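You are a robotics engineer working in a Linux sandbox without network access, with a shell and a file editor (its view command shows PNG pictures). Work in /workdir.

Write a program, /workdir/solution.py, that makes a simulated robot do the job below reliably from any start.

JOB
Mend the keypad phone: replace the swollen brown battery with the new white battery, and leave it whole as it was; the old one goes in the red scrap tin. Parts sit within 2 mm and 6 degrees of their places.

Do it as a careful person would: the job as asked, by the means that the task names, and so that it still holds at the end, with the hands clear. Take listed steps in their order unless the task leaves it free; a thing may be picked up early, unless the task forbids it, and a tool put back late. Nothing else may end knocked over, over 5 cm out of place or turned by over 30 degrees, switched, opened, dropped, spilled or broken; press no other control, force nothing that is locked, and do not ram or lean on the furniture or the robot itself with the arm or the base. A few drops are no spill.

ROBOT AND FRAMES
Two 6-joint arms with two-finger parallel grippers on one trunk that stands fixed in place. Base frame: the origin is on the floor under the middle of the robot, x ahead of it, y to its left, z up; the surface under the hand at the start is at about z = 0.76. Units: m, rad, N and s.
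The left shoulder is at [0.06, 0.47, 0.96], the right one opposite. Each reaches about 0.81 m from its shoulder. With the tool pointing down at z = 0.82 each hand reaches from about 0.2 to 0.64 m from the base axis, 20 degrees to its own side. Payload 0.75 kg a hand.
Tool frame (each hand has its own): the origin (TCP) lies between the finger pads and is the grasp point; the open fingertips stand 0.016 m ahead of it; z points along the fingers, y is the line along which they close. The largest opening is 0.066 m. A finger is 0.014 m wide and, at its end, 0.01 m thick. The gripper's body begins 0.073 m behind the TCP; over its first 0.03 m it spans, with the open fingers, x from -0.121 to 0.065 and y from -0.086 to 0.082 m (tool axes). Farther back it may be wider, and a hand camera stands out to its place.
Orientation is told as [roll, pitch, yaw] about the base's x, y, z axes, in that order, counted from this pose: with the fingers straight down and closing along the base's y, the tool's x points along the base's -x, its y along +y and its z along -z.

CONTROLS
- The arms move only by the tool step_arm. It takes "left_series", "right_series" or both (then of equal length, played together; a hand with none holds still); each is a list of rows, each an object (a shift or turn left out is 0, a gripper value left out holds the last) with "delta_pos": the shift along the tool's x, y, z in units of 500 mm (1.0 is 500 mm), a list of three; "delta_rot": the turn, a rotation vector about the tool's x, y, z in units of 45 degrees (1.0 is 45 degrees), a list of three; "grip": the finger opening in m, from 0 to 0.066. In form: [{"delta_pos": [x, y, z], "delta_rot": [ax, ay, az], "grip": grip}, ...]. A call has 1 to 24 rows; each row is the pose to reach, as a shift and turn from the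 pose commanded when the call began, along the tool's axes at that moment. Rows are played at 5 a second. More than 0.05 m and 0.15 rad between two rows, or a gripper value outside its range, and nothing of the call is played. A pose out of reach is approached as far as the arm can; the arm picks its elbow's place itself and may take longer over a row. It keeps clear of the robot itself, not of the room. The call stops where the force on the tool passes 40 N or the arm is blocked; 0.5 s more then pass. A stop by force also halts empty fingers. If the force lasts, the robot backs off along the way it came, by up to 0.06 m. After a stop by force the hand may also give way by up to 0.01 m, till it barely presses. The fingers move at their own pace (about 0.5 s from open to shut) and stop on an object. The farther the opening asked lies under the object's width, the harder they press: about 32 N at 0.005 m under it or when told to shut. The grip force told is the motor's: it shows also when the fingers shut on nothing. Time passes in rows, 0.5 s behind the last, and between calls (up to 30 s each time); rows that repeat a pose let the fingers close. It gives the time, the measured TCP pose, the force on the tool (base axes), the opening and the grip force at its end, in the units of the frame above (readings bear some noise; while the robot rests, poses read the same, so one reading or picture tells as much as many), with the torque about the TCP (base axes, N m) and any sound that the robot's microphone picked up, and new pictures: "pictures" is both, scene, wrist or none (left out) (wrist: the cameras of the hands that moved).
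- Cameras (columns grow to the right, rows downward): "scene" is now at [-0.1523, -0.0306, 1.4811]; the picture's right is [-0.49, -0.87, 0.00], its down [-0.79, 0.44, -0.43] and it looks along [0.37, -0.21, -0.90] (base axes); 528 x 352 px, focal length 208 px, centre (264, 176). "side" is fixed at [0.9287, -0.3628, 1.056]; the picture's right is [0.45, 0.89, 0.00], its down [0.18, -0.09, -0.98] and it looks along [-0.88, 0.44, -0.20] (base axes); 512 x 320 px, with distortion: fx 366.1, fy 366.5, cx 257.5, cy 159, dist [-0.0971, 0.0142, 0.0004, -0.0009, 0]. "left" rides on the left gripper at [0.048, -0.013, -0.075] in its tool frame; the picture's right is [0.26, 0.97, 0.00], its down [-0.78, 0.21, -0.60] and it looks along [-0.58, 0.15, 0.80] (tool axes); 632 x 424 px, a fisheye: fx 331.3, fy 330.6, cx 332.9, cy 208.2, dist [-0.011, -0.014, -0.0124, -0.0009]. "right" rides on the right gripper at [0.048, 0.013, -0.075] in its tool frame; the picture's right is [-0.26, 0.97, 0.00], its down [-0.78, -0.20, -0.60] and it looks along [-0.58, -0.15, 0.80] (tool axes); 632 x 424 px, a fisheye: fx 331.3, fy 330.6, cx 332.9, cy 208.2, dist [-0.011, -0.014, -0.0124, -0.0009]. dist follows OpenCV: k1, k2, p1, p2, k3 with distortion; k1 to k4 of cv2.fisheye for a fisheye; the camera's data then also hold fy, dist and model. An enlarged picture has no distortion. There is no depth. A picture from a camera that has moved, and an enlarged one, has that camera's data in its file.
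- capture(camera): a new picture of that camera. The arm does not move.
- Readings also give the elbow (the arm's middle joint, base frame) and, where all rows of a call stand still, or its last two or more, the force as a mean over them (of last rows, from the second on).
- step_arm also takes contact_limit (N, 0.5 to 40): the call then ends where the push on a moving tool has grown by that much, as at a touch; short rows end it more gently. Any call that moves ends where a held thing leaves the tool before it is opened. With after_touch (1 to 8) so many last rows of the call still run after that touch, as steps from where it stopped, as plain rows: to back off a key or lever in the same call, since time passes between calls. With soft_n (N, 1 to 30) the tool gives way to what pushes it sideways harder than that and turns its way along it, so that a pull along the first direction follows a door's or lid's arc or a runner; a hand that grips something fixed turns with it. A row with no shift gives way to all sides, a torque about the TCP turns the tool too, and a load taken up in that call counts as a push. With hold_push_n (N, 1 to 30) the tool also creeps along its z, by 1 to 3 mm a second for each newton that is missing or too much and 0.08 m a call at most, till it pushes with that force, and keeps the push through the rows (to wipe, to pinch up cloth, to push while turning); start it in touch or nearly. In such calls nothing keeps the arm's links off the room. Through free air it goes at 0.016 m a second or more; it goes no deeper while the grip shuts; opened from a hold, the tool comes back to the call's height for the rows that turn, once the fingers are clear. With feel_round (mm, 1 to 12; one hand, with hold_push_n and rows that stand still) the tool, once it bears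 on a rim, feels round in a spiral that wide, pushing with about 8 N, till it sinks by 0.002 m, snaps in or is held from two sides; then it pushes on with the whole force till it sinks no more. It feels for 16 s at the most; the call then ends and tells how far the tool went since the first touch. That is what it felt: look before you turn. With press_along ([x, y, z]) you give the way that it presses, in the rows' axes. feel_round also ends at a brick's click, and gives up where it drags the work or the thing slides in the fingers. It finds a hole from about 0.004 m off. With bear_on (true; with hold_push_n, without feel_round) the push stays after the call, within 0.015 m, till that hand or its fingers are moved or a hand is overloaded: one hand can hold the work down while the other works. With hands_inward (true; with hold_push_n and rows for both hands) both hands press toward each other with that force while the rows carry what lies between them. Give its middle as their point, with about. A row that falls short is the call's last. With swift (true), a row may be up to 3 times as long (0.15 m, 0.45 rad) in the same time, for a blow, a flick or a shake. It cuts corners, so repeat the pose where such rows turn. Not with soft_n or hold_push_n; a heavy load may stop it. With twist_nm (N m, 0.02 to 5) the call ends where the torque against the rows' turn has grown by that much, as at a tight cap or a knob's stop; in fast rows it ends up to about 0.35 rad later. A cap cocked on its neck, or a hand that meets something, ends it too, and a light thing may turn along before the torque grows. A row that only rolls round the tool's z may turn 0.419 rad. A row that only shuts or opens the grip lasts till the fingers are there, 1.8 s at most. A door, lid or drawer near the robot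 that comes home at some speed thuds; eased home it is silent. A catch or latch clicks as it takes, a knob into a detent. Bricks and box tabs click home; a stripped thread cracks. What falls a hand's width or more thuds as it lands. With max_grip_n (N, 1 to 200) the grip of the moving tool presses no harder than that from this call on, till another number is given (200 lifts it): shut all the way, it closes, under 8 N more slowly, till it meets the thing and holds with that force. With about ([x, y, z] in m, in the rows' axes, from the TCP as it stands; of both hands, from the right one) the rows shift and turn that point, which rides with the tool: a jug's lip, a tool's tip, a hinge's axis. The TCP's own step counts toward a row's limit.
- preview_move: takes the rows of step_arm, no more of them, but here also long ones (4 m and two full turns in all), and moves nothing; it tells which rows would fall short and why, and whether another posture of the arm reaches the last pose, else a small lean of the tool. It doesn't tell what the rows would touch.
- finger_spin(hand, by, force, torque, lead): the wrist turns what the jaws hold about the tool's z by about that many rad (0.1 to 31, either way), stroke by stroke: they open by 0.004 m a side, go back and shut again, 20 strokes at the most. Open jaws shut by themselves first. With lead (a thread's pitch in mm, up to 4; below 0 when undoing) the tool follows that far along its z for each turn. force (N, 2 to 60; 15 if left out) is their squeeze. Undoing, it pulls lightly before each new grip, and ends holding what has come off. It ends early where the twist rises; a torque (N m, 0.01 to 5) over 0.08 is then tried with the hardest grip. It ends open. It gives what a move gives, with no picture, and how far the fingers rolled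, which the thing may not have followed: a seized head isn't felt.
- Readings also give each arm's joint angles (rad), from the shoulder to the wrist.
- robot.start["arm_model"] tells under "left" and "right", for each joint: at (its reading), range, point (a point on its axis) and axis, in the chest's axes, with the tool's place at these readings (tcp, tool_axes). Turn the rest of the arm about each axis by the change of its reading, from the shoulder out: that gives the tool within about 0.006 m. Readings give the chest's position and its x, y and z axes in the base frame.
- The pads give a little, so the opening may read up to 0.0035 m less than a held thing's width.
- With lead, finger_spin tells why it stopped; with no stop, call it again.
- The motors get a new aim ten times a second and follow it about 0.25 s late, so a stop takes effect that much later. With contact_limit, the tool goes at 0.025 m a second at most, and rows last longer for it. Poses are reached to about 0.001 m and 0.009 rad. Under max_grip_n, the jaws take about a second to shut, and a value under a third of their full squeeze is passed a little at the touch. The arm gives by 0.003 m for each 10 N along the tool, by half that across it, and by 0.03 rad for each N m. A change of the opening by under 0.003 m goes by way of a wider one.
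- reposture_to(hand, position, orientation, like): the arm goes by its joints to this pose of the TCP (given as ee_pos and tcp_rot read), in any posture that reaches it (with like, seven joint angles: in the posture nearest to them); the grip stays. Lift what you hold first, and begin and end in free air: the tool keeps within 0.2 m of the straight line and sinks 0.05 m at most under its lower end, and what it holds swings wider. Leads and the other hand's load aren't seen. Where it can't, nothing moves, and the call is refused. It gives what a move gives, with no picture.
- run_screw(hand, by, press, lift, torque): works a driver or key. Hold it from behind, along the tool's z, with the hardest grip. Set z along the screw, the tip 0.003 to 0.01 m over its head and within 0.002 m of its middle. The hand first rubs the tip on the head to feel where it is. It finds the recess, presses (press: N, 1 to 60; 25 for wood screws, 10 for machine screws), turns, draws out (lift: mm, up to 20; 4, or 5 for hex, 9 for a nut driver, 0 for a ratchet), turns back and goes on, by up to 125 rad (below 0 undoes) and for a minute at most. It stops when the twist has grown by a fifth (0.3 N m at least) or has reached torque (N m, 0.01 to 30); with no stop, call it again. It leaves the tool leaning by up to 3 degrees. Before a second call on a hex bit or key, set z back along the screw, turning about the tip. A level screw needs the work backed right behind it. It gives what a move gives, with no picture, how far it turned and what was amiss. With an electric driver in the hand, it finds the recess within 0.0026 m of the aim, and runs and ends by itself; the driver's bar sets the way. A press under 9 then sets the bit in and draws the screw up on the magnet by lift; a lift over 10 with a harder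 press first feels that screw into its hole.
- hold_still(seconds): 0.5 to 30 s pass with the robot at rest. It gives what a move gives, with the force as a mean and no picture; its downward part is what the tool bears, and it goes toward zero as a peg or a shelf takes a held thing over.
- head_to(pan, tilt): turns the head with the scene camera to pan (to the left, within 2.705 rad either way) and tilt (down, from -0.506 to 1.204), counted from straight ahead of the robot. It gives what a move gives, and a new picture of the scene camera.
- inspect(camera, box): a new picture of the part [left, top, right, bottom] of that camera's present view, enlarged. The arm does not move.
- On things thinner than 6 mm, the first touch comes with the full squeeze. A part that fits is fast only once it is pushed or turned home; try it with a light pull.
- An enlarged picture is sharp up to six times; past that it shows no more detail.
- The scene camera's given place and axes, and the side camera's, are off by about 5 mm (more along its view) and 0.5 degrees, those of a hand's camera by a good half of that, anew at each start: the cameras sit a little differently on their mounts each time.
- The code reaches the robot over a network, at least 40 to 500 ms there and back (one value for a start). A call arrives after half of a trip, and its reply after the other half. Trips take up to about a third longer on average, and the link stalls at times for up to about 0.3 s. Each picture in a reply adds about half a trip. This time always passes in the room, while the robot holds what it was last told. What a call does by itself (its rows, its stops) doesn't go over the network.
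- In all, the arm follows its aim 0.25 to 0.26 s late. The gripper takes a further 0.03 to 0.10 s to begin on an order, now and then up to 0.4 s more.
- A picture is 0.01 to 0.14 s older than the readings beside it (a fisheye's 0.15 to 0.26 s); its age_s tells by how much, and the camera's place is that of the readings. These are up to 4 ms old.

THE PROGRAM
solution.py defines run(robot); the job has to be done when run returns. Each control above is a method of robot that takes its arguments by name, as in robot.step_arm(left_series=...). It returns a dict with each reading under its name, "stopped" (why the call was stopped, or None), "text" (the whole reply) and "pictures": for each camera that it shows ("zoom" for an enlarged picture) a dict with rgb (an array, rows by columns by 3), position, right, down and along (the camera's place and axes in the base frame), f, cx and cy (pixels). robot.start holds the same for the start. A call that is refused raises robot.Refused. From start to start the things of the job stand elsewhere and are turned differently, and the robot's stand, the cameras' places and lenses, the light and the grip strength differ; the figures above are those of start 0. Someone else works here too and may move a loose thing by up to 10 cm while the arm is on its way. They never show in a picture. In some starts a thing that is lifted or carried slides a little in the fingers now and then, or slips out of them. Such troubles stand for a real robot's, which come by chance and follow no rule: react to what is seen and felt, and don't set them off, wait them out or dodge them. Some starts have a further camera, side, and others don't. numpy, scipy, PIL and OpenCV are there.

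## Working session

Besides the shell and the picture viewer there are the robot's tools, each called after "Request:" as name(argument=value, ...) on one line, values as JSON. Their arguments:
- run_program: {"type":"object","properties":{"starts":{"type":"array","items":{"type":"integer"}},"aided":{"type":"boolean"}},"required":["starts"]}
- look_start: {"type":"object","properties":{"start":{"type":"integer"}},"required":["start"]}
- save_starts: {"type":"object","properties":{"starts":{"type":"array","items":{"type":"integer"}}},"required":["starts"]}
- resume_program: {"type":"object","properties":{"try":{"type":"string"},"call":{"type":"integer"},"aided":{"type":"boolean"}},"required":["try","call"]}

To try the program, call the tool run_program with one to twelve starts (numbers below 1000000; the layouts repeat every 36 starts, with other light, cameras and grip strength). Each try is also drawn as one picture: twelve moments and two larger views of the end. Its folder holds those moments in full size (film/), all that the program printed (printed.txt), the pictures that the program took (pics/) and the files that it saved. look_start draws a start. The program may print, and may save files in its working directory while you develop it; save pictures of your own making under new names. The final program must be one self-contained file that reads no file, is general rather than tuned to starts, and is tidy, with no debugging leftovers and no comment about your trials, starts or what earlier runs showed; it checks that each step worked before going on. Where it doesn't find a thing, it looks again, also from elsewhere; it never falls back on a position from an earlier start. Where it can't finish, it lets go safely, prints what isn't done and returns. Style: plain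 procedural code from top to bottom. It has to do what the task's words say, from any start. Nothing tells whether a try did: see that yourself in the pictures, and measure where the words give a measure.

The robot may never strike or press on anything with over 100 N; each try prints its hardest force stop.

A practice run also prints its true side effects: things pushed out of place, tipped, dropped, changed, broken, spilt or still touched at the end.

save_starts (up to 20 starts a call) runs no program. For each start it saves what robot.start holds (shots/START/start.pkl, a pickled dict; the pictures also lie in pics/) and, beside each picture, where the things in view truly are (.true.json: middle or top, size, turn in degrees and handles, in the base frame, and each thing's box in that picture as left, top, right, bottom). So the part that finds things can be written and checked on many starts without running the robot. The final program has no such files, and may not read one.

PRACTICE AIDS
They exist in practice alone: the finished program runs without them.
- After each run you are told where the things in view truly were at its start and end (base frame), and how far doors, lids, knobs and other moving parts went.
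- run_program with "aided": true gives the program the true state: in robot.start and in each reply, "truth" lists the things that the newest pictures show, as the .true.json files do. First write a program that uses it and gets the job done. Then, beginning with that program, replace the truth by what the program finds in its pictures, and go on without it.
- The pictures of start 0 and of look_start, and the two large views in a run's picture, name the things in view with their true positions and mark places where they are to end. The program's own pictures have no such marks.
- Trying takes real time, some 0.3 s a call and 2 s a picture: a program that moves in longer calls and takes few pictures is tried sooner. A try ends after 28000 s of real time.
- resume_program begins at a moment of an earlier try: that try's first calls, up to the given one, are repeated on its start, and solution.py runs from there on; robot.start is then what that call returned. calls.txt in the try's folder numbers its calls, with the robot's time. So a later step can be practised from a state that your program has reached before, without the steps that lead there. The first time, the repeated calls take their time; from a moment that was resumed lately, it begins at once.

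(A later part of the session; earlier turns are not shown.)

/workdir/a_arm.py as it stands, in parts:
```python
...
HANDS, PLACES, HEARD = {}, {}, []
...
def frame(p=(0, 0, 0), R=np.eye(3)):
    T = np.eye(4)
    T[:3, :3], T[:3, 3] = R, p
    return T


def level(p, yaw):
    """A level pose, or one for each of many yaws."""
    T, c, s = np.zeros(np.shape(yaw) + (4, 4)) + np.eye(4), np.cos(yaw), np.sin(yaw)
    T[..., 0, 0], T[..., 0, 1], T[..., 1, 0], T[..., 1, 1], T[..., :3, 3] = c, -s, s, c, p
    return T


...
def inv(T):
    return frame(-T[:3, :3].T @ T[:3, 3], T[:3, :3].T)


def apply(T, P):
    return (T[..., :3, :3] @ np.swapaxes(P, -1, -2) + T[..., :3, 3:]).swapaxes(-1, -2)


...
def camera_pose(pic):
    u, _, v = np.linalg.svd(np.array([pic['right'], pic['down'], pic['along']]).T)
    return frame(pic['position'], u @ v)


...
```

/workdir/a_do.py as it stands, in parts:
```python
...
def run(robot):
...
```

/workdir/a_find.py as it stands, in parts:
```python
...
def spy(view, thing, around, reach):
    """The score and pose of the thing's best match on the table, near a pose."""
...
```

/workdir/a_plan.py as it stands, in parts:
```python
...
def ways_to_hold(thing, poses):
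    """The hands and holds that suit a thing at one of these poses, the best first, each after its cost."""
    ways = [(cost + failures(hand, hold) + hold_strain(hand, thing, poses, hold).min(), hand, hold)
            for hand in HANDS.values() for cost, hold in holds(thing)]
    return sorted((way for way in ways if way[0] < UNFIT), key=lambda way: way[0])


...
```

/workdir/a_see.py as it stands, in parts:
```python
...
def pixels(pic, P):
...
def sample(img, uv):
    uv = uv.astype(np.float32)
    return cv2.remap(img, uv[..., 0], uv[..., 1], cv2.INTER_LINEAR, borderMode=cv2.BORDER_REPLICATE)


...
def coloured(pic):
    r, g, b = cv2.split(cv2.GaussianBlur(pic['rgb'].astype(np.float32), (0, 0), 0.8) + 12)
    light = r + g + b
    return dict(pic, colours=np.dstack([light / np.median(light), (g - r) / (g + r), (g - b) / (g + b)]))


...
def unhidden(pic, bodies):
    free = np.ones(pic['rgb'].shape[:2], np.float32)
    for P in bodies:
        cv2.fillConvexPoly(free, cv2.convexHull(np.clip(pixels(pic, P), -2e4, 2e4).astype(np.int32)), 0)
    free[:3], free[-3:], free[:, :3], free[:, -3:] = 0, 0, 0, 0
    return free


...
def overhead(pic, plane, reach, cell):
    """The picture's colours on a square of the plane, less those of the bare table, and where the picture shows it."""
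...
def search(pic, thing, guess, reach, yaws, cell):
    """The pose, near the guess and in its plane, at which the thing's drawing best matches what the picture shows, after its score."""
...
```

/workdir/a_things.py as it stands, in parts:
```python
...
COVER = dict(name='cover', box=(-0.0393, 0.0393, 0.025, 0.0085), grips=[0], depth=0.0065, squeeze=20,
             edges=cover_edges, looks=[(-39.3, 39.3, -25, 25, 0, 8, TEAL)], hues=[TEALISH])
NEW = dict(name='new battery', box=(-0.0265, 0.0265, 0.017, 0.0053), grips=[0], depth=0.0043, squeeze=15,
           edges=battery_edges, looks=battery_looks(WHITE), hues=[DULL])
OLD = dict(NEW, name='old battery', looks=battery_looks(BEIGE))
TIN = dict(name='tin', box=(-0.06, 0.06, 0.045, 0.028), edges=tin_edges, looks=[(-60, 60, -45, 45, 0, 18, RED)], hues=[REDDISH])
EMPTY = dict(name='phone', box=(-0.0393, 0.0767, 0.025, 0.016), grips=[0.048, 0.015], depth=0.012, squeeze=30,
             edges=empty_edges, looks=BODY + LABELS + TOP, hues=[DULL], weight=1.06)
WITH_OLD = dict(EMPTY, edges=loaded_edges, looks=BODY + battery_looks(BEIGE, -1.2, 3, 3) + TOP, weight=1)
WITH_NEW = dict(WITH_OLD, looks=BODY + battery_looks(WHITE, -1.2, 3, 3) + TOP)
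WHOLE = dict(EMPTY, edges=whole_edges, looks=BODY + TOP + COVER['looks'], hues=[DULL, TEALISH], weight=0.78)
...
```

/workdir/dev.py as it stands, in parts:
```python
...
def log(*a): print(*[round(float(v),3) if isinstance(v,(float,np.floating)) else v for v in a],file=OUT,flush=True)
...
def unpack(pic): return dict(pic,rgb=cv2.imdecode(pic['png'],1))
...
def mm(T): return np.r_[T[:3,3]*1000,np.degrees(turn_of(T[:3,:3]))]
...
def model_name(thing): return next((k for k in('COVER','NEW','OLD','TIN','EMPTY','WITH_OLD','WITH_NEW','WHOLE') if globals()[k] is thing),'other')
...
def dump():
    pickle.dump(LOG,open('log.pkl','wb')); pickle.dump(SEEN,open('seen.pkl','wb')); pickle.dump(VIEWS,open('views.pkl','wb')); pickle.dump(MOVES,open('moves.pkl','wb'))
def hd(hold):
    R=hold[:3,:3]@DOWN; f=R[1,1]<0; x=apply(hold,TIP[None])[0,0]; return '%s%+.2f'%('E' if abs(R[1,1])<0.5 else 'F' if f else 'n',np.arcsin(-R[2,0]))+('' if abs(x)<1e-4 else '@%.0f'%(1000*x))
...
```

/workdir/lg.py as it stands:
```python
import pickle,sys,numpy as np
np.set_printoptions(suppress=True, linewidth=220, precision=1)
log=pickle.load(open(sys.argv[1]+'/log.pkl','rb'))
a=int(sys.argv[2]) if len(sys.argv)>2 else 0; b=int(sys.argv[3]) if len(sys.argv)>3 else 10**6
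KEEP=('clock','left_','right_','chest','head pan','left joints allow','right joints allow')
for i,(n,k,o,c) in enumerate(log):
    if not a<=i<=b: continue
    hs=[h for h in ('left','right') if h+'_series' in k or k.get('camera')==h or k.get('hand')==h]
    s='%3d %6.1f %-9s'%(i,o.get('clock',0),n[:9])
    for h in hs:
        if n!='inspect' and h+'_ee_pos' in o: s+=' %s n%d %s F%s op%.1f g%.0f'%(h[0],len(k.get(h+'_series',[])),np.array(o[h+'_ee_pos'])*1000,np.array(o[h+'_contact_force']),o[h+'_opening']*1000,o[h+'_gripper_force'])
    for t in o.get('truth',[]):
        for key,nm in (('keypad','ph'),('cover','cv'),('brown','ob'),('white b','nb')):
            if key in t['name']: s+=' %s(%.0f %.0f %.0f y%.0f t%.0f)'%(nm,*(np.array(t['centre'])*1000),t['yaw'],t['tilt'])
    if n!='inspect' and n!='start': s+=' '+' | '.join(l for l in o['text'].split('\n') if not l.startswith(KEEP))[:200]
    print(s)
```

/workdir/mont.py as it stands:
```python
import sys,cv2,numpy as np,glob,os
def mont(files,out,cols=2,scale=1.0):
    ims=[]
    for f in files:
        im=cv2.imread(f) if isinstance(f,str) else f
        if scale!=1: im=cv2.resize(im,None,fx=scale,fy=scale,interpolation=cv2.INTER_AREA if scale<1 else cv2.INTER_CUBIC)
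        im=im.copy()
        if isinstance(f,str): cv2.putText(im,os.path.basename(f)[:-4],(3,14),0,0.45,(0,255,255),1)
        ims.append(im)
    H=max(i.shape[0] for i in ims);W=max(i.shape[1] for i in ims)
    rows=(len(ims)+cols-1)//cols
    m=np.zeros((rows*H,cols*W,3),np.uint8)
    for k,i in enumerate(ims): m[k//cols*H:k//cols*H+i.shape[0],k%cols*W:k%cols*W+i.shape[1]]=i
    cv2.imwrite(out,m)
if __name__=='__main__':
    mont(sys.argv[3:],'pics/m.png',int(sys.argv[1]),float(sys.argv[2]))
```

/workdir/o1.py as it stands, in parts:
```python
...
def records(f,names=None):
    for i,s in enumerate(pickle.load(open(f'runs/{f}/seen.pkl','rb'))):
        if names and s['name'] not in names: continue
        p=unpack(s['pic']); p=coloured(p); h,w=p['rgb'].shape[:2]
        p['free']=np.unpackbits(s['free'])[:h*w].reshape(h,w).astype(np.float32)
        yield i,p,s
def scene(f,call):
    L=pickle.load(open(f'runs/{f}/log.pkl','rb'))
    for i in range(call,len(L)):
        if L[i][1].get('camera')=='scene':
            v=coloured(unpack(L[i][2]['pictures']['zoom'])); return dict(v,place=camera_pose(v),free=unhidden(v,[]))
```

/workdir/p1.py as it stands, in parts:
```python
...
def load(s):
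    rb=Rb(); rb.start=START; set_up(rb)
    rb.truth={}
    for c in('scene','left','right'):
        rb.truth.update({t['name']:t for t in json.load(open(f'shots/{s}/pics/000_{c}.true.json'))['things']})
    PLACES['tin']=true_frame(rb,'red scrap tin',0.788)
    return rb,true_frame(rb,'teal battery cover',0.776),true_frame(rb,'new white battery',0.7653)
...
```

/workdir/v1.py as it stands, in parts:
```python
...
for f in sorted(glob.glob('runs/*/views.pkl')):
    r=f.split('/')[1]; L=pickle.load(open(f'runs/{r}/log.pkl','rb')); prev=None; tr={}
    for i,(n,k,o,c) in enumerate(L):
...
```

View /workdir/runs/037_start13/film.png

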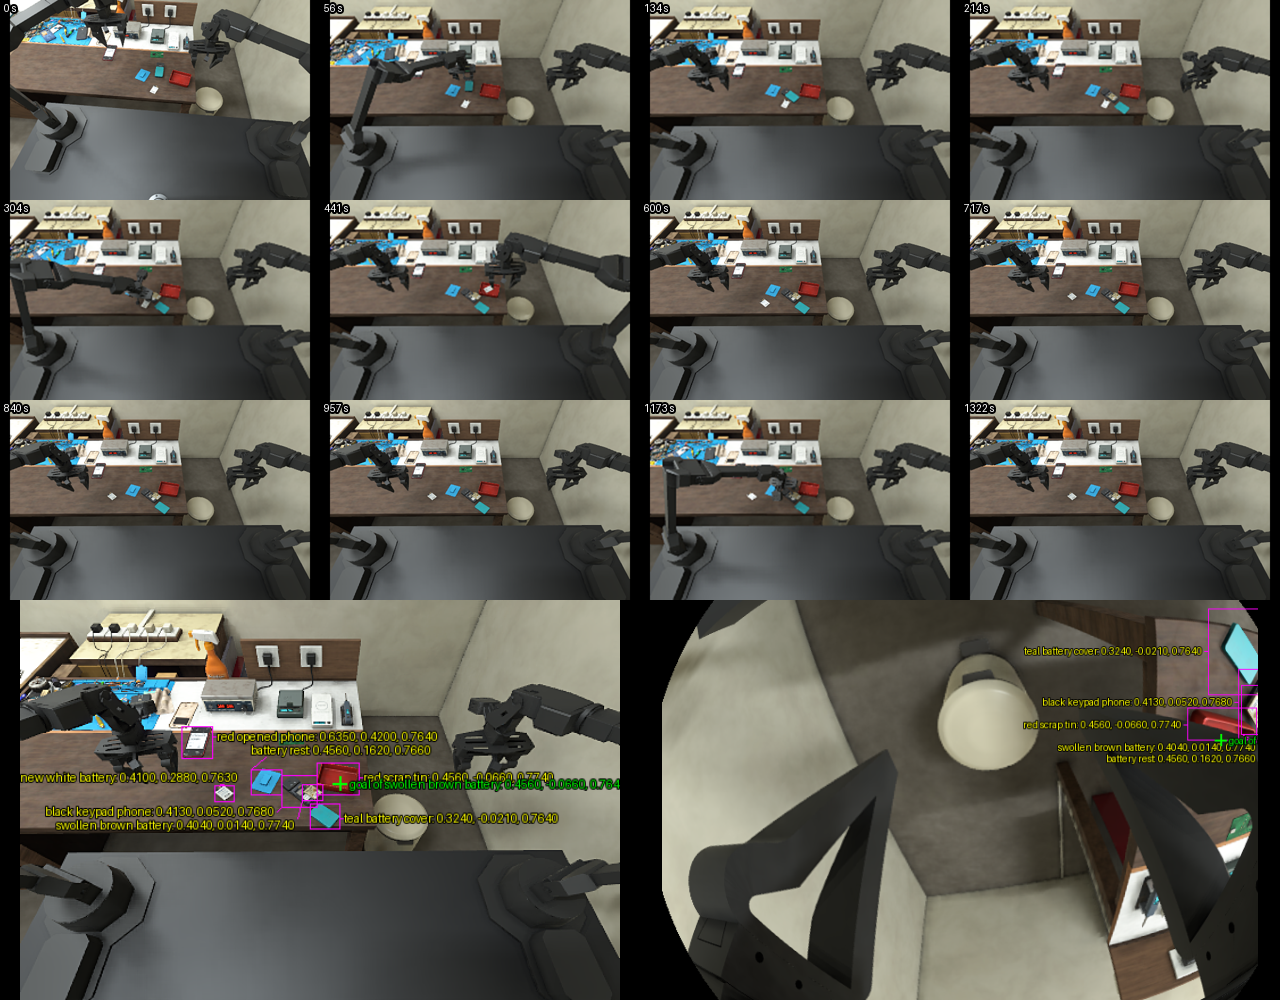

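```bash
cd /workdir && grep -v "TIN 0\| 0.02 \|^eye\|   seen\|   close\|   lag" runs/037_start13/out.txt | cut -c1-150 | sed -n 1,150p
```

```text
open_phone call 0
      truth black keypad phone [0.504, 0.058, 0.768] -1.0 0
      truth new white battery [0.353, 0.076, 0.763] -23.0 0
      truth teal battery cover [0.485, 0.059, 0.772] -1.0 0
      truth red scrap tin [0.439, -0.074, 0.774] -104.0 0
   spy WHOLE 0.28 0.895 [496.81  70.31  -3.  ]
   spy WITH_OLD 0.28 0.48 [347.85  90.   156.  ]
   plan opening 100
   plan shift 1.11 [350.  -0. -93.]
   call 18 step_arm stopped in row 10 (left hand): the held thing left the tool; the commanded pose is now the measured one
SETBACK the left arm stopped short: stopped in row 10 (left hand): the held thing left the tool; the commanded pose is now the measured one
open_phone call 18
      truth black keypad phone [0.503, 0.06, 0.768] -2.0 0
      truth new white battery [0.353, 0.076, 0.763] -23.0 0
      truth teal battery cover [0.484, 0.061, 0.772] -2.0 0
      truth red scrap tin [0.439, -0.074, 0.774] -104.0 0
   spy WHOLE 0.28 0.898 [495.91  72.36  -3.  ]
   spy WITH_OLD 0.28 0.48 [347.85  90.   156.  ]
   spy COVER 0.28 0.88 [501.4   73.07 177.  ]
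   sits [-0.25 -0.03  0.27 -0.16 -0.07 -0.09] 0.953 1.0
   plan opening 100
   plan shift 2.2 [410.  45.  42.]
   call 44 step_arm heard: pop
open_phone call 50
      truth black keypad phone [0.414, 0.052, 0.768] 47.0 0
      truth new white battery [0.353, 0.076, 0.763] -24.0 0
      truth teal battery cover [0.401, 0.038, 0.771] 47.0 0
      truth red scrap tin [0.439, -0.074, 0.774] -104.0 0
   spy WHOLE 0.28 0.92 [411.7   48.29  48.  ]
   spy WITH_OLD 0.28 0.492 [357.59  85.46 -27.  ]
   spy COVER 0.28 0.907 [416.41  50.15  48.  ]
   sits [-0.12  0.1   0.72 -0.4   1.24 -0.  ] 0.962 0.96
   plan opening 1.144
   plan shift 1.052 [335.   -30.    93.15]
   worker right F+0.45 holder [-18.2   31.53 -29.  ] spot [335.   -15.    48.15]
open_phone call 95
      truth black keypad phone [0.414, 0.053, 0.768] 47.0 0
      truth new white battery [0.353, 0.076, 0.763] -24.0 0
      truth teal battery cover [0.324, -0.021, 0.764] 51.0 0
      truth swollen brown battery [0.4, 0.038, 0.77] 47.0 0
      truth red scrap tin [0.439, -0.074, 0.774] -104.0 0
   spy WHOLE 0.28 0.818 [ 329.74  -11.11 -129.  ]
   spy WITH_OLD 0.28 0.847 [411.63  49.7   48.  ]
   spy COVER 0.28 0.961 [333.42 -11.68  51.  ]
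scrap_old_battery call 102
      truth black keypad phone [0.414, 0.053, 0.768] 47.0 0
      truth new white battery [0.353, 0.076, 0.763] -24.0 0
      truth teal battery cover [0.324, -0.021, 0.764] 51.0 0
      truth swollen brown battery [0.4, 0.038, 0.77] 47.0 0
      truth red scrap tin [0.439, -0.074, 0.774] -104.0 0
   spy WITH_OLD 0.28 0.847 [411.63  49.7   48.  ]
   spy EMPTY 0.28 0.701 [410.96  48.96  48.  ]
   spy NEW 0.28 0.88 [362.5   87.36 -24.  ]
   plan old battery stop 2.937 left n+0.30 [ 335. -105.   93.] direct 2.13 right n-0.30
   call 116 step_arm stopped in row 10 (right hand): the held thing left the tool; the commanded pose is now the measured one
SETBACK the right arm stopped short: stopped in row 10 (right hand): the held thing left the tool; the commanded pose is now the measured one
scrap_old_battery call 116
      truth black keypad phone [0.413, 0.052, 0.768] 47.0 0
      truth new white battery [0.353, 0.076, 0.763] -24.0 0
      truth teal battery cover [0.324, -0.021, 0.764] 51.0 0
      truth swollen brown battery [0.404, 0.014, 0.774] 50.0 0
      truth red scrap tin [0.44, -0.074, 0.774] -104.0 0
   spy WITH_OLD 0.28 0.642 [410.96  48.96  48.  ]
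   spy EMPTY 0.28 0.639 [409.85  49.25  45.  ]
   spy NEW 0.28 0.879 [362.5   87.36 -24.  ]
   spy OLD 0.28 0.574 [423.38  24.47  48.  ]
   spy OLD 0.28 0.699 [387.1  85.5 -27. ]
   spy OLD 0.28 0.704 [359.84  64.62 -27.  ]
   plan old battery stop 4.363 left n-0.30@16 [ 320. -105.  -72.] direct 3.64 left n-0.45
scrap_old_battery call 148
      truth black keypad phone [0.413, 0.052, 0.768] 47.0 0
      truth new white battery [0.457, -0.073, 0.767] -58.0 0
      truth teal battery cover [0.324, -0.021, 0.764] 51.0 0
      truth swollen brown battery [0.404, 0.014, 0.774] 50.0 0
      truth red scrap tin [0.444, -0.077, 0.774] -103.0 0
   spy WITH_OLD 0.28 0.648 [410.96  48.96  48.  ]
   spy EMPTY 0.28 0.644 [409.85  49.25  45.  ]
   spy NEW 0.28 0.91 [472.42 -62.94 -57.  ]
   spy OLD 0.28 0.583 [423.25  24.57  48.  ]
   spy OLD 0.28 0.53 [444.08  17.01  45.  ]
   spy OLD 0.28 0.731 [459.87 -87.91 -60.  ]
fit_new_battery call 161
      truth black keypad phone [0.413, 0.052, 0.768] 47.0 0
      truth new white battery [0.457, -0.073, 0.767] -58.0 0
      truth teal battery cover [0.324, -0.021, 0.764] 51.0 0
      truth swollen brown battery [0.404, 0.014, 0.774] 50.0 0
      truth red scrap tin [0.444, -0.077, 0.774] -103.0 0
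   spy EMPTY 0.28 0.645 [409.85  49.25  45.  ]
   spy WITH_NEW 0.28 0.644 [410.96  48.96  48.  ]
   spy EMPTY 0.28 0.667 [434.27  45.32  42.  ]
   spy WITH_NEW 0.28 0.629 [435.01  45.99  42.  ]
   spy EMPTY 0.28 0.498 [454.6  -85.98 -66.  ]
   spy WITH_NEW 0.28 0.674 [453.38 -89.26 -60.  ]
   spy NEW 0.28 0.884 [471.61 -63.28 -60.  ]
   plan new battery stop 4.404 right E-0.45 [335.  90. -15.] direct 5.14 left n-0.45
SETBACK the fingers do not get down to the new battery
fit_new_battery call 179
      truth black keypad phone [0.413, 0.052, 0.768] 47.0 0
      truth new white battery [0.462, -0.066, 0.767] -58.0 0
      truth teal battery cover [0.324, -0.021, 0.764] 51.0 0
      truth swollen brown battery [0.404, 0.014, 0.774] 50.0 0
      truth red scrap tin [0.45, -0.07, 0.774] -103.0 0
   spy EMPTY 0.28 0.645 [409.85  49.25  45.  ]
   spy WITH_NEW 0.28 0.644 [410.96  48.96  48.  ]
   spy EMPTY 0.28 0.657 [434.9   45.89  42.  ]
   spy WITH_NEW 0.28 0.623 [436.32  46.03  42.  ]
   spy EMPTY 0.28 0.493 [460.79 -80.17 -66.  ]
   spy WITH_NEW 0.28 0.668 [459.76 -83.27 -60.  ]
   spy NEW 0.28 0.9 [477.95 -56.13 -60.  ]
   plan new battery stop 4.734 right E-0.45 [335.    90.   -15.29] direct 5.44 left n-0.45
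SETBACK the fingers do not get down to the new battery
fit_new_battery call 200
      truth black keypad phone [0.413, 0.052, 0.768] 47.0 0
      truth new white battery [0.467, -0.062, 0.767] -58.0 0
      truth teal battery cover [0.324, -0.021, 0.764] 51.0 0
      truth swollen brown battery [0.404, 0.014, 0.774] 50.0 0
      truth red scrap tin [0.454, -0.066, 0.774] -103.0 0
   spy EMPTY 0.28 0.645 [409.85  49.25  45.  ]
   spy WITH_NEW 0.28 0.644 [410.96  48.96  48.  ]
   spy EMPTY 0.28 0.68 [433.53  44.66  42.  ]
   spy WITH_NEW 0.28 0.636 [434.28  45.33  42.  ]
   spy NEW 0.28 0.911 [482.68 -52.24 -60.  ]
   plan new battery stop 4.968 left n-0.60 [350.  105.    7.5] direct 5.68 left n-0.45
fit_new_battery call 224
      truth black keypad phone [0.413, 0.052, 0.768] 47.0 0
      truth new white battery [0.335, 0.11, 0.763] 13.0 0
      truth teal battery cover [0.324, -0.021, 0.764] 51.0 0
      truth swollen brown battery [0.404, 0.014, 0.774] 50.0 0
      truth red scrap tin [0.456, -0.066, 0.774] -103.0 0
   spy EMPTY 0.28 0.646 [409.85  49.25  45.  ]
   spy WITH_NEW 0.28 0.641 [ 329.01  117.22 -168.  ]
   spy EMPTY 0.28 0.691 [434.13  45.19  42.  ]
   spy WITH_NEW 0.28 0.723 [ 355.25  117.63 -171.  ]
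   spy NEW 0.28 0.89 [343.7  120.35  15.  ]
   plan new battery stop 0.582 left n-0.00 [335. 195.  15.] direct 0.43 left n+0.15
SETBACK the phone is not where it was
fit_new_battery call 250
      truth black keypad phone [0.413, 0.052, 0.768] 47.0 0
      truth new white battery [0.36, 0.202, 0.763] 49.0 0
      truth teal battery cover [0.324, -0.021, 0.764] 51.0 0
      truth swollen brown battery [0.404, 0.014, 0.774] 50.0 0
      truth red scrap tin [0.456, -0.066, 0.774] -103.0 0
   spy EMPTY 0.28 0.648 [409.85  49.25  45.  ]
   spy WITH_NEW 0.28 0.663 [364.2  211.57  48.  ]
   spy EMPTY 0.28 0.662 [435.8   44.02  42.  ]
   spy WITH_NEW 0.28 0.678 [399.77 213.12  45.  ]
   spy EMPTY 0.28 0.384 [ 335.38 -244.43  123.  ]
   spy WITH_NEW 0.28 0.491 [ 334.22 -244.37  129.  ]
   spy NEW 0.28 0.888 [369.18 213.78  51.  ]
   plan new battery stop 0.865 left n-0.15 [335. 135.  51.] direct 0.62 left F-0.15
```

```bash
cd /workdir && grep -v "TIN 0\| 0.02 \|^eye\|   close\|   lag\|truth [bstr]" runs/037_start13/out.txt | cut -c1-150 | awk '/fit_new_battery call 250/,/fit_new_battery call 319/' ; cat o1.py; python3 - <<'E'
import pickle,cv2
L=pickle.load(open('/workdir/runs/037_start13/log.pkl','rb'))
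for n,k,o,c in L[:12]:
    if k.get('camera')=='scene':
        p=o['pictures']['zoom']; print(k,cv2.imdecode(p['png'],1).shape,p['f'])
E
```

```text
fit_new_battery call 250
      truth new white battery [0.36, 0.202, 0.763] 49.0 0
   spy EMPTY 0.28 0.648 [409.85  49.25  45.  ]
   spy WITH_NEW 0.28 0.663 [364.2  211.57  48.  ]
   spy EMPTY 0.28 0.662 [435.8   44.02  42.  ]
   spy WITH_NEW 0.28 0.678 [399.77 213.12  45.  ]
   spy EMPTY 0.28 0.384 [ 335.38 -244.43  123.  ]
   spy WITH_NEW 0.28 0.491 [ 334.22 -244.37  129.  ]
   spy NEW 0.28 0.888 [369.18 213.78  51.  ]
   plan new battery stop 0.865 left n-0.15 [335. 135.  51.] direct 0.62 left F-0.15
   seen 74 call 269 EMPTY 0.81 d [-25.39  20.2  -11.01  -0.84  -6.71   2.07]
   seen 75 call 271 NEW 1.0 d [-3.8   0.08 -7.32  0.32 -5.63 -7.88]
   seen 76 call 273 NEW 0.0 d [0. 0. 0. 0. 0. 0.]
   seen 77 call 273 NEW 0.0 d [0. 0. 0. 0. 0. 0.]
SETBACK the new battery is not where it was
fit_new_battery call 273
      truth new white battery [0.41, 0.288, 0.763] 49.0 0
   spy EMPTY 0.28 0.647 [409.85  49.25  45.  ]
   spy WITH_NEW 0.28 0.647 [410.96  48.96  48.  ]
   spy EMPTY 0.28 0.667 [434.35  44.06  42.  ]
   spy WITH_NEW 0.28 0.631 [435.09  44.72  42.  ]
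   spy EMPTY 0.28 0.389 [ 335.74 -245.3   123.  ]
   spy WITH_NEW 0.28 0.495 [ 335.96 -244.75  129.  ]
   spy NEW 0.28 0.54 [423.38  24.47  48.  ]
   spy NEW 0.28 0.46 [178.18  93.12   0.  ]
   spy NEW 0.28 0.643 [413.82   2.31  45.  ]
   plan new battery stop 4.084 right n-0.30@-16 [335.  90.  45.]
   seen 78 call 296 NEW 0.632 d [  -8.5    -8.21   13.73    2.44   -9.97 -178.33]
SETBACK the new battery lies otherwise than it seemed
fit_new_battery call 296
      truth new white battery [0.41, 0.288, 0.763] 49.0 0
   spy EMPTY 0.28 0.646 [409.85  49.25  45.  ]
   spy WITH_NEW 0.28 0.646 [410.96  48.96  48.  ]
   spy EMPTY 0.28 0.674 [434.26  45.31  42.  ]
   spy WITH_NEW 0.28 0.633 [435.67  45.24  42.  ]
   spy EMPTY 0.28 0.389 [ 335.66 -245.35  123.  ]
   spy WITH_NEW 0.28 0.5 [ 335.85 -244.82  129.  ]
   spy NEW 0.28 0.539 [423.38  24.47  48.  ]
   spy NEW 0.28 0.46 [180.15 110.48   0.  ]
   spy NEW 0.28 0.635 [415.33   3.82  45.  ]
   plan new battery stop 4.13 left E-0.30 [335.   90.  -67.5]
   seen 79 call 319 NEW 0.307 d [ -9.96   0.19  -2.5    3.7   -0.28 177.74]
SETBACK the new battery is not where it was
fit_new_battery call 319
exec(open('p1.py').read().split("if __name__")[0])
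import glob
load(0)
def records(f,names=None):
    for i,s in enumerate(pickle.load(open(f'runs/{f}/seen.pkl','rb'))):
        if names and s['name'] not in names: continue
        p=unpack(s['pic']); p=coloured(p); h,w=p['rgb'].shape[:2]
        p['free']=np.unpackbits(s['free'])[:h*w].reshape(h,w).astype(np.float32)
        yield i,p,s
def scene(f,call):
    L=pickle.load(open(f'runs/{f}/log.pkl','rb'))
    for i in range(call,len(L)):
        if L[i][1].get('camera')=='scene':
            v=coloured(unpack(L[i][2]['pictures']['zoom'])); return dict(v,place=camera_pose(v),free=unhidden(v,[]))
{'camera': 'scene', 'box': [158, 124, 368, 229]} (352, 528, 3) 647.1
```

```bash
cd /workdir && export OMP_NUM_THREADS=1 && python3 - <<'E'
import re,glob,subprocess
fs=[]
for r in ['037_start17','037_start23','037_start30','037_start35']:
    t=open(f'runs/{r}/out.txt').read()
    for nm in('OLD','NEW'):
        m=re.findall(r'seen (\d+) call \d+ %s (0.9\d*|1.0)'%nm,t)
        fs.append(f'runs/{r}/seen%03d.jpg'%int(m[0][0]))
print(fs); subprocess.run(['python3','mont.py','4','0.5']+fs)
E
```

```text
['runs/037_start17/seen026.jpg', 'runs/037_start17/seen033.jpg', 'runs/037_start23/seen023.jpg', 'runs/037_start23/seen030.jpg', 'runs/037_start30/seen025.jpg', 'runs/037_start30/seen035.jpg', 'runs/037_start35/seen027.jpg', 'runs/037_start35/seen037.jpg']
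```

View /workdir/pics/m.png

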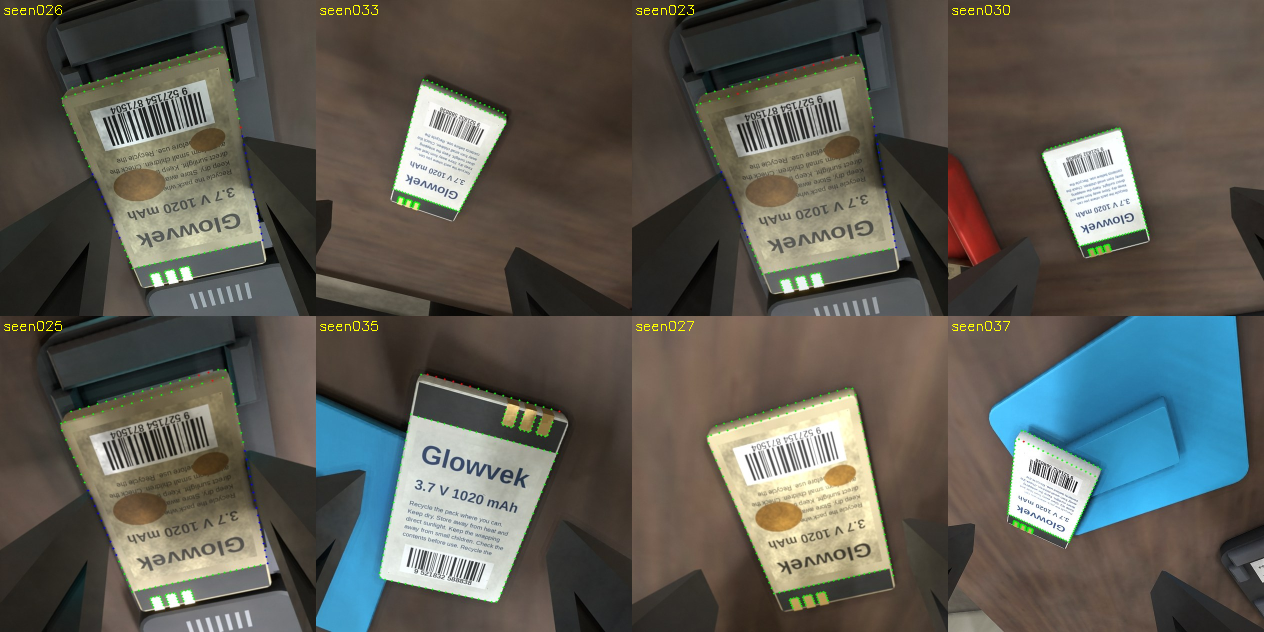

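```bash
cd /workdir && export OMP_NUM_THREADS=1 && cat > c1.py <<'E'
exec(open('o1.py').read())
import os
def tints(pic,T):
    P=np.array([[[x,y,0] for x in np.linspace(-0.011,0.016,12) for y in np.linspace(-0.013,0.013,12)]])
    uv=pixels(pic,apply(inv(pic['place'])@T,P)); ok=sample(pic['free'],uv)[0]>0.99
    if ok.sum()<20: return None
    raw=np.median(sample(pic['colours'],uv)[0][ok],0)
    C,sh=overhead(pic,T,0.06,0.002); rel=np.median(C[25:37,25:37].reshape(-1,3),0)
    return raw[2],raw[2]-raw[1],rel[2],rel[2]-rel[1]
D={}
runs=[r for r in sorted(os.listdir('runs')) if r[:3] in('034','035','036','037') and r!='037_start13']
for r in runs:
    for i,p,s in records(r,('NEW','OLD')):
        if s['share']>0.8:
            t=tints(p,s['T'])
            if t: D.setdefault(('hand',s['name']),[]).append((*t,r,i))
    L=pickle.load(open(f'runs/{r}/log.pkl','rb')); T={}; last={}
    for i,(n,k,o,c) in enumerate(L):
        if k.get('camera')=='scene':
            v=coloured(unpack(o['pictures']['zoom'])); v=dict(v,place=camera_pose(v),free=unhidden(v,[]))
            tr={t['name']:t for t in o['truth']}
            for nm,th in(('new white battery',NEW),('swollen brown battery',OLD)):
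                if nm in tr:
                    t=tr[nm]; key=tuple(np.round(t['centre'],2))
                    if last.get(nm)==key: continue
                    last[nm]=key
                    if np.linalg.norm(np.subtract(t['centre'],tr.get('teal battery cover',dict(centre=[0,0,0]))['centre']))<0.03: continue
                    g=level([*t['centre'][:2],t['centre'][2]+0.0025],np.radians(t['yaw']+90))
                    sc,P=search(v,th,g,0.025,np.radians([-5,0,5]),0.001)
                    D.setdefault(('scene',model_name(th)),[]).append((*tints(v,P),r,i))
pickle.dump(D,open('tints.pkl','wb'))
np.set_printoptions(precision=3)
for k,v in D.items():
    a=np.array([x[:4] for x in v]); print(k,len(a))
    for j,nm in enumerate(('raw gb','raw rb','rel gb','rel rb')): print('   ',nm,np.percentile(a[:,j],[0,2,50,98,100]))
E
time python3 c1.py
```

```text
('hand', 'OLD') 114
    raw gb [0.064 0.067 0.11  0.166 0.176]
    raw rb [0.065 0.072 0.138 0.242 0.248]
    rel gb [-0.078  0.005  0.035  0.058  0.06 ]
    rel rb [-0.136 -0.065 -0.015  0.025  0.025]
('hand', 'NEW') 490
    raw gb [-0.02  -0.012  0.015  0.08   0.091]
    raw rb [-0.04  -0.036  0.006  0.102  0.112]
    rel gb [-0.103 -0.095 -0.06  -0.031 -0.017]
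    rel rb [-0.211 -0.197 -0.145 -0.108 -0.075]
('scene', 'NEW') 90
    raw gb [-0.016 -0.015  0.     0.016  0.019]
    raw rb [-0.033 -0.028 -0.002  0.017  0.019]
    rel gb [-0.101 -0.099 -0.075 -0.052 -0.047]
    rel rb [-0.218 -0.21  -0.172 -0.126 -0.124]
('scene', 'OLD') 71
    raw gb [0.083 0.085 0.115 0.141 0.142]
    raw rb [0.09  0.092 0.149 0.2   0.208]
    rel gb [0.029 0.03  0.039 0.045 0.052]
    rel rb [-0.032 -0.03  -0.015 -0.001  0.002]
real	1m1.859s
user	0m36.258s
sys	0m17.026s
```

```bash
cd /workdir && export OMP_NUM_THREADS=1 && python3 - <<'E'
import pickle,numpy as np,subprocess
D=pickle.load(open('tints.pkl','rb'))
o=sorted(D['hand','OLD'],key=lambda x:x[2])[:4]; n=sorted(D['hand','NEW'],key=lambda x:-x[2])[:4]
for x in o+n: print(np.round(x[:4],3),x[4:])
subprocess.run(['python3','mont.py','4','0.4']+['runs/%s/seen%03d.jpg'%x[4:] for x in o+n])
E
```

```text
[ 0.076  0.072 -0.078 -0.136] ('037_start34', 39)
[ 0.099  0.116  0.002 -0.063] ('034_start3', 21)
[ 0.104  0.123  0.005 -0.066] ('034_start3', 23)
[ 0.138  0.185  0.005 -0.007] ('035_start11', 22)
[ 0.055  0.087 -0.017 -0.086] ('034_start4', 36)
[ 0.035  0.028 -0.021 -0.098] ('037_start30', 53)
[ 0.058  0.08  -0.026 -0.092] ('035_start11', 43)
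[ 0.047  0.075 -0.027 -0.102] ('034_start4', 31)
```

View /workdir/pics/m.png

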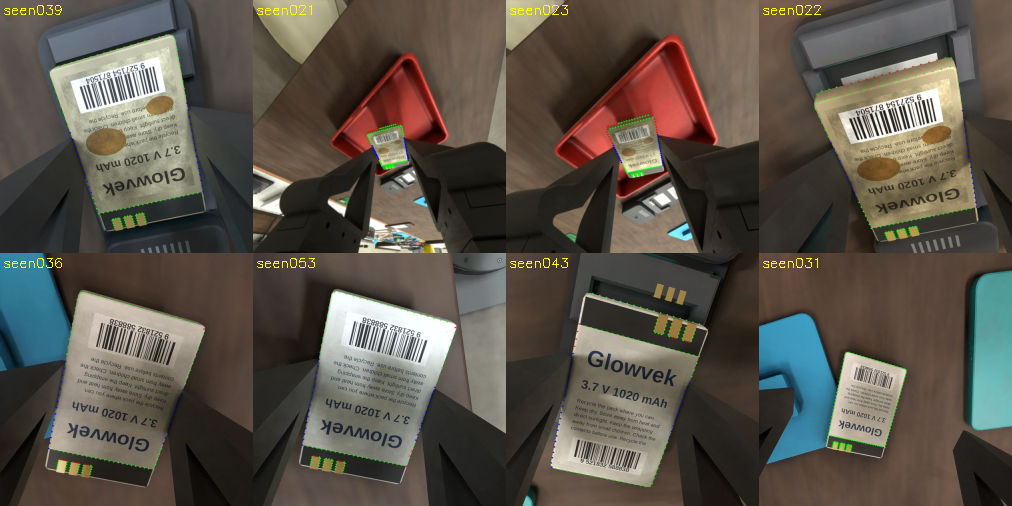

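```bash
cd /workdir && export OMP_NUM_THREADS=1 && cat > jm.py <<'E'
import pickle,sys,numpy as np,os
np.set_printoptions(suppress=True,precision=0)
for f in sys.argv[1:]:
    L=pickle.load(open(f'runs/{f}/log.pkl','rb')); T={}; held={}
    for i,(n,k,o,c) in enumerate(L):
        for v in c.values():
            if v['load']: held[v['load']]=i
        for t in o.get('truth',[]):
            nm=t['name']
            if nm in T and nm!='tin top':
                j,a=T[nm]; d=np.subtract(t['centre'],a['centre'])*1000
                if np.hypot(*d[:2])>15 and abs(d[2])<5 and max(held.values(),default=-9)<j-1:
                    print(f,j,i,nm,np.array(a['centre'])*1000,d,'yaw',t['yaw']-a['yaw'],'hands',*[(np.subtract(o[h+'_ee_pos'],a['centre']))*1000 for h in('left','right') if h+'_ee_pos' in o])
            T[nm]=(i,t)
E
python3 jm.py $(cd runs; ls -d 03[1-7]_*) 2>&1 | cut -c1-170
```

```text
Traceback (most recent call last):
  File "/workdir/jm.py", line 11, in <module>
    j,a=T[nm]; d=np.subtract(t['centre'],a['centre'])*1000
                             ~^^^^^^^^^^
KeyError: 'centre'
```

```bash
cd /workdir && export OMP_NUM_THREADS=1 && sed -i "s/            nm=t\['name'\]/            nm=t['name']\n            if 'centre' not in t: continue/" jm.py && python3 jm.py $(cd runs; ls -d 03[1-7]_*) 2>&1 | cut -c1-170
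```

```text
031_start1 196 197 teal battery cover [303. -10. 764.] [ 57. -34.   0.] yaw 0.0 hands [-5.  9. 64.] [  -3. -350.  217.]
032_start0 119 120 teal battery cover [407.  62. 764.] [56. 46.  0.] yaw 1.0 hands [ 2. -2. 60.] [-107. -424.  215.]
032_start5 122 123 new white battery [473. 147. 763.] [-65.  -4.   0.] yaw 0.0 hands [ 3.  1. 39.] [-172. -508.  217.]
033_start12 210 211 black keypad phone [ 477. -176.  768.] [-16. -19.   0.] yaw 2.0 hands [-178.  537.  207.] [-182. -181.  187.]
033_start12 216 217 black keypad phone [ 461. -195.  768.] [15. 52.  0.] yaw -3.0 hands [-162.  556.  207.] [-13.  51.  16.]
033_start12 216 217 new white battery [ 452. -134.  763.] [10. 35.  0.] yaw 2.0 hands [-153.  495.  212.] [ -4. -10.  21.]
034_start2 136 137 new white battery [262. -26. 763.] [  0. -60.   0.] yaw 0.0 hands [ 38. 386. 218.] [ 3. -4. 42.]
036_start24 113 114 new white battery [515.  35. 763.] [ 61. -12.   0.] yaw 0.0 hands [-216.  326.  217.] [-6. -6. 44.]
037_start13 271 272 new white battery [360. 202. 763.] [50. 86.  0.] yaw 0.0 hands [-2.  3. 36.] [ -60. -563.  216.]
037_start17 101 102 new white battery [287.  84. 763.] [17. 67.  0.] yaw 0.0 hands [-5.  2. 60.] [  11. -444.  217.]
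037_start27 196 197 teal battery cover [ 345. -176.  764.] [-18.  77.   0.] yaw 12.0 hands [-44. 536. 215.] [10. -4. 63.]
037_start35 87 88 swollen brown battery [319.  23. 763.] [  0. -97.   0.] yaw 0.0 hands [-20. 337. 217.] [ 7. -6. 61.]
```

```bash
cd /workdir && export OMP_NUM_THREADS=1 && cat > c2.py <<'E'
exec(open('o1.py').read())
L=pickle.load(open('runs/037_start13/log.pkl','rb'))
for i in(17,40):
    for h,v in L[i][3].items():
        if v['load']: print(i,h,hd(v['hold']),mm(v['hold']),v['q'])
PLACES['tin']=level([0.447,-0.063,0.788],np.radians(-104))
for P in(level([0.4968,0.0703,0.776],np.radians(-3)),level([0.4959,0.07236,0.776],np.radians(-3))):
    print([(round(c,2),h['name'],hd(hold),round(hold[0,3]*1000)) for c,h,hold in ways_to_hold(WHOLE,P)[:8]])
for r in('037_start23','037_start17','037_start26','037_start32'):
    L=pickle.load(open(f'runs/{r}/log.pkl','rb'))
    o=next(o for n,k,o,c in L if k.get('camera')=='scene'); v=scene(r,0)
    t={t['name']:t for t in o['truth']}.get('red opened phone')
    if t: print(r,t['centre'],[(model_name(th),round(float(spy(v,th,frame(t['centre']),0.06)[0]),2)) for th in(NEW,OLD,WHOLE,EMPTY,WITH_NEW,WITH_OLD,COVER,TIN)])
E
python3 c2.py
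```

```text
[(np.float64(0.36), 'left', 'n-0.45', 41), (np.float64(0.51), 'left', 'F+0.45', 41), (np.float64(0.54), 'left', 'n-0.60', 39), (np.float64(0.99), 'left', 'n-0.30', 43), (np.float64(1.14), 'left', 'F+0.30', 43), (np.float64(2.19), 'left', 'n-0.30', 10), (np.float64(2.2), 'left', 'n-0.45', 8), (np.float64(2.34), 'left', 'F+0.30', 10)]
[(np.float64(0.32), 'left', 'n-0.45', 41), (np.float64(0.47), 'left', 'F+0.45', 41), (np.float64(0.53), 'left', 'n-0.60', 39), (np.float64(0.87), 'left', 'n-0.30', 43), (np.float64(1.02), 'left', 'F+0.30', 43), (np.float64(2.17), 'left', 'n-0.30', 10), (np.float64(2.2), 'left', 'n-0.45', 8), (np.float64(2.32), 'left', 'F+0.30', 10)]
   spy NEW 0.06 0.516 [526.64 261.88   0.  ]
   spy OLD 0.06 0.479 [517.81 262.36 177.  ]
   spy WHOLE 0.06 0.626 [525.19 268.94 174.  ]
   spy EMPTY 0.06 0.388 [548.4 268.  180. ]
   spy WITH_NEW 0.06 0.494 [507.78 265.35 -93.  ]
   spy WITH_OLD 0.06 0.402 [522.47 265.84 171.  ]
   spy COVER 0.06 0.0 [516.47 205.31  -9.  ]
   spy TIN 0.06 0.143 [513. 275. 180.]
037_start23 [0.535, 0.27, 0.764] [('NEW', 0.52), ('OLD', 0.48), ('WHOLE', 0.49), ('EMPTY', 0.41), ('WITH_NEW', 0.49), ('WITH_OLD', 0.4), ('COVER', 0.0), ('TIN', 0.14)]
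   spy NEW 0.06 0.524 [509.53 318.   -90.  ]
   spy OLD 0.06 0.483 [508.53 318.   -90.  ]
   spy WHOLE 0.06 0.63 [518.4  312.02 177.  ]
   spy EMPTY 0.06 0.386 [540.35 310.96 177.  ]
   spy WITH_NEW 0.06 0.502 [499.61 309.47 -93.  ]
   spy WITH_OLD 0.06 0.417 [519.31 306.21 168.  ]
   spy COVER 0.06 0.0 [514.27 255.34  -9.  ]
   spy TIN 0.06 0.15 [507. 318. 180.]
037_start17 [0.535, 0.32, 0.764] [('NEW', 0.52), ('OLD', 0.48), ('WHOLE', 0.49), ('EMPTY', 0.41), ('WITH_NEW', 0.5), ('WITH_OLD', 0.42), ('COVER', 0.0), ('TIN', 0.15)]
   spy NEW 0.06 0.548 [606.59 362.34   0.  ]
   spy OLD 0.06 0.492 [606.59 362.34   0.  ]
   spy WHOLE 0.06 0.657 [575.4 369.  180. ]
   spy EMPTY 0.06 0.437 [561.   383.38  90.  ]
   spy WITH_NEW 0.06 0.54 [557.98 382.23  87.  ]
   spy WITH_OLD 0.06 0.491 [558.03 383.23  87.  ]
   spy COVER 0.06 0.0 [575.6 303.8  -9. ]
   spy TIN 0.06 0.157 [562.51 374.58 177.  ]
037_start26 [0.585, 0.37, 0.764] [('NEW', 0.55), ('OLD', 0.49), ('WHOLE', 0.51), ('EMPTY', 0.46), ('WITH_NEW', 0.54), ('WITH_OLD', 0.49), ('COVER', 0.0), ('TIN', 0.16)]
   spy NEW 0.06 0.555 [598.55 365.36   0.  ]
   spy OLD 0.06 0.496 [598.55 365.36   0.  ]
   spy WHOLE 0.06 0.662 [568.4 372.  180. ]
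   spy EMPTY 0.06 0.449 [554.   385.45  90.  ]
   spy WITH_NEW 0.06 0.557 [552.13 385.06  87.  ]
   spy WITH_OLD 0.06 0.503 [551.98 385.29  87.  ]
   spy COVER 0.06 0.0 [575.62 303.8   -9.  ]
   spy TIN 0.06 0.153 [554.53 377.68 177.  ]
037_start32 [0.585, 0.37, 0.764] [('NEW', 0.56), ('OLD', 0.5), ('WHOLE', 0.52), ('EMPTY', 0.48), ('WITH_NEW', 0.56), ('WITH_OLD', 0.5), ('COVER', 0.0), ('TIN', 0.15)]
```

```bash
cd /workdir && export OMP_NUM_THREADS=1 && awk '/open_phone call 18/,/open_phone call 50/' runs/037_start13/out.txt | grep -v "spy\|TIN 0" | cut -c1-140; python3 lg.py runs/037_start13 41 50 | cut -c1-220; python3 - <<'E'
exec(open('/workdir/o1.py').read())
L=pickle.load(open('runs/037_start13/log.pkl','rb'))
for i in(18,44,45):
    for h,v in L[i][3].items():
        if not v['parked']: print(i,h,v['load'],hd(v['hold']),mm(v['hold']),v['q'])
E
```

```text
open_phone call 18
      truth black keypad phone [0.503, 0.06, 0.768] -2.0 0
      truth new white battery [0.353, 0.076, 0.763] -23.0 0
      truth teal battery cover [0.484, 0.061, 0.772] -2.0 0
      truth red scrap tin [0.439, -0.074, 0.774] -104.0 0
   seen 5 call 26 COVER 1.0 d [ -8.76 -16.83  -0.36   4.22  -4.76  -2.88]
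   seen 6 call 28 other 0.953 d [ 1.24 -3.9   3.39  0.09  0.01  0.03]
   seen 7 call 28 other 1.0 d [-0.25 -0.03  0.27 -0.16 -0.07 -0.09]
   sits [-0.25 -0.03  0.27 -0.16 -0.07 -0.09] 0.953 1.0
   plan opening 100
   plan shift 2.2 [410.  45.  42.]
   seen 8 call 33 WHOLE 0.841 d [-10.55 -18.17  -1.75   3.6   -4.71  -3.27]
   seen 9 call 35 WHOLE 0.879 d [-1.09 -4.31  2.94 -0.43  0.24 -0.47]
   close left 0.028 [ 0.51  6.71 -4.55  0.97 -0.01  0.52]
   seen 10 call 37 WHOLE 0.841 d [-0.1  -0.77  1.12 -0.14 -0.09  0.06]
   close left 0.014 [-0.15 -0.64  1.48 -0.16  0.12 -0.08]
   seen 11 call 39 WHOLE 0.834 d [-1.34 -1.08 -0.82 -0.07  0.21 -0.2 ]
   close left 0 [ 1.8   1.27  1.4   0.23 -0.32 -0.03]
   seen 12 call 41 WHOLE 0.841 d [-0.13  0.1  -0.33 -0.17  0.05  0.02]
   close left (0.016, 0) [ 1.72  0.15  2.25 -0.1  -0.34  0.27]
   seen 13 call 43 WHOLE 0.856 d [-0.32 -0.2   0.07 -0.05 -0.01 -0.06]
   close left (0.016, 0) [-1.14 -0.3  -0.79 -0.06  0.09 -0.2 ]
   call 44 step_arm heard: pop
   seen 14 call 46 WHOLE 0.94 d [ 1.07  0.06  0.56  0.64 -0.13 -0.18]
   lag 0.008 15.279 [4.1, -7.3, 11.5]
open_phone call 50
 41    0.0 inspect   ph(503 60 768 y-92 t0) nb(353 76 763 y-113 t0) cv(484 61 772 y-92 t0)
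 42   87.4 step_arm  l n10 [520.8  43.  784. ] F[-0.6 -0.4  0.3] op60.0 g0 ph(503 60 768 y-92 t0) nb(353 76 763 y-113 t0) cv(484 61 772 y-92 t0) 
 43    0.0 inspect   ph(503 60 768 y-92 t0) nb(353 76 763 y-113 t0) cv(484 61 772 y-92 t0)
 44   89.2 step_arm  l n3 [520.6  44.8 785.1] F[ 0.7 -0.5  0.1] op49.3 g33 ph(503 61 768 y-92 t0) nb(353 76 763 y-113 t0) cv(485 61 772 y-93 t0) heard: pop
 45   92.0 step_arm  l n10 [520.3  45.7 798.5] F[ 4.1 -4.7 -1.9] op49.3 g33 ph(502 62 782 y-92 t1) nb(353 76 763 y-113 t0) cv(483 63 786 y-93 t1) 
 46    0.0 inspect   ph(502 62 782 y-92 t1) nb(353 76 763 y-113 t0) cv(483 63 786 y-93 t1)
 47   95.7 step_arm  l n14 [427.6  57.4 816.8] F[ 3.  -6.  -1.5] op49.3 g33 ph(410 53 802 y-44 t7) nb(353 76 763 y-113 t0) cv(398 40 807 y-44 t7) 
 48   99.4 step_arm  l n15 [432.   57.9 785.8] F[ 4.1 -7.3 11.5] op49.2 g33 ph(415 52 768 y-43 t2) nb(353 76 763 y-114 t0) cv(402 38 772 y-43 t2) 
 49  100.8 step_arm  l n4 [432.   57.8 786. ] F[ 6.9 -9.3  0.8] op49.2 g33 ph(415 52 768 y-43 t2) nb(353 76 763 y-114 t0) cv(402 38 772 y-43 t2) 
 50  102.2 step_arm  l n3 [432.3  56.8 786.6] F[ 2.5 -2.6  0.1] op60.2 g0 ph(415 52 768 y-43 t0) nb(353 76 763 y-114 t0) cv(402 38 771 y-43 t0) 
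18 left phone n-0.45 [ 41.04   0.     5.45   0.   154.22   0.  ] [ 0.87  1.    0.96 -0.53  0.9   1.03]
44 left None F+0.45 [ 41.04   0.     5.45 175.46  -0.    40.16] [ 0.86  0.97  1.02 -0.51  0.85 -2.13]
45 left phone F+0.45 [ 41.04   0.     5.45 175.46  -0.    40.16] [ 0.86  0.97  1.01 -0.52  0.85 -2.13]
```

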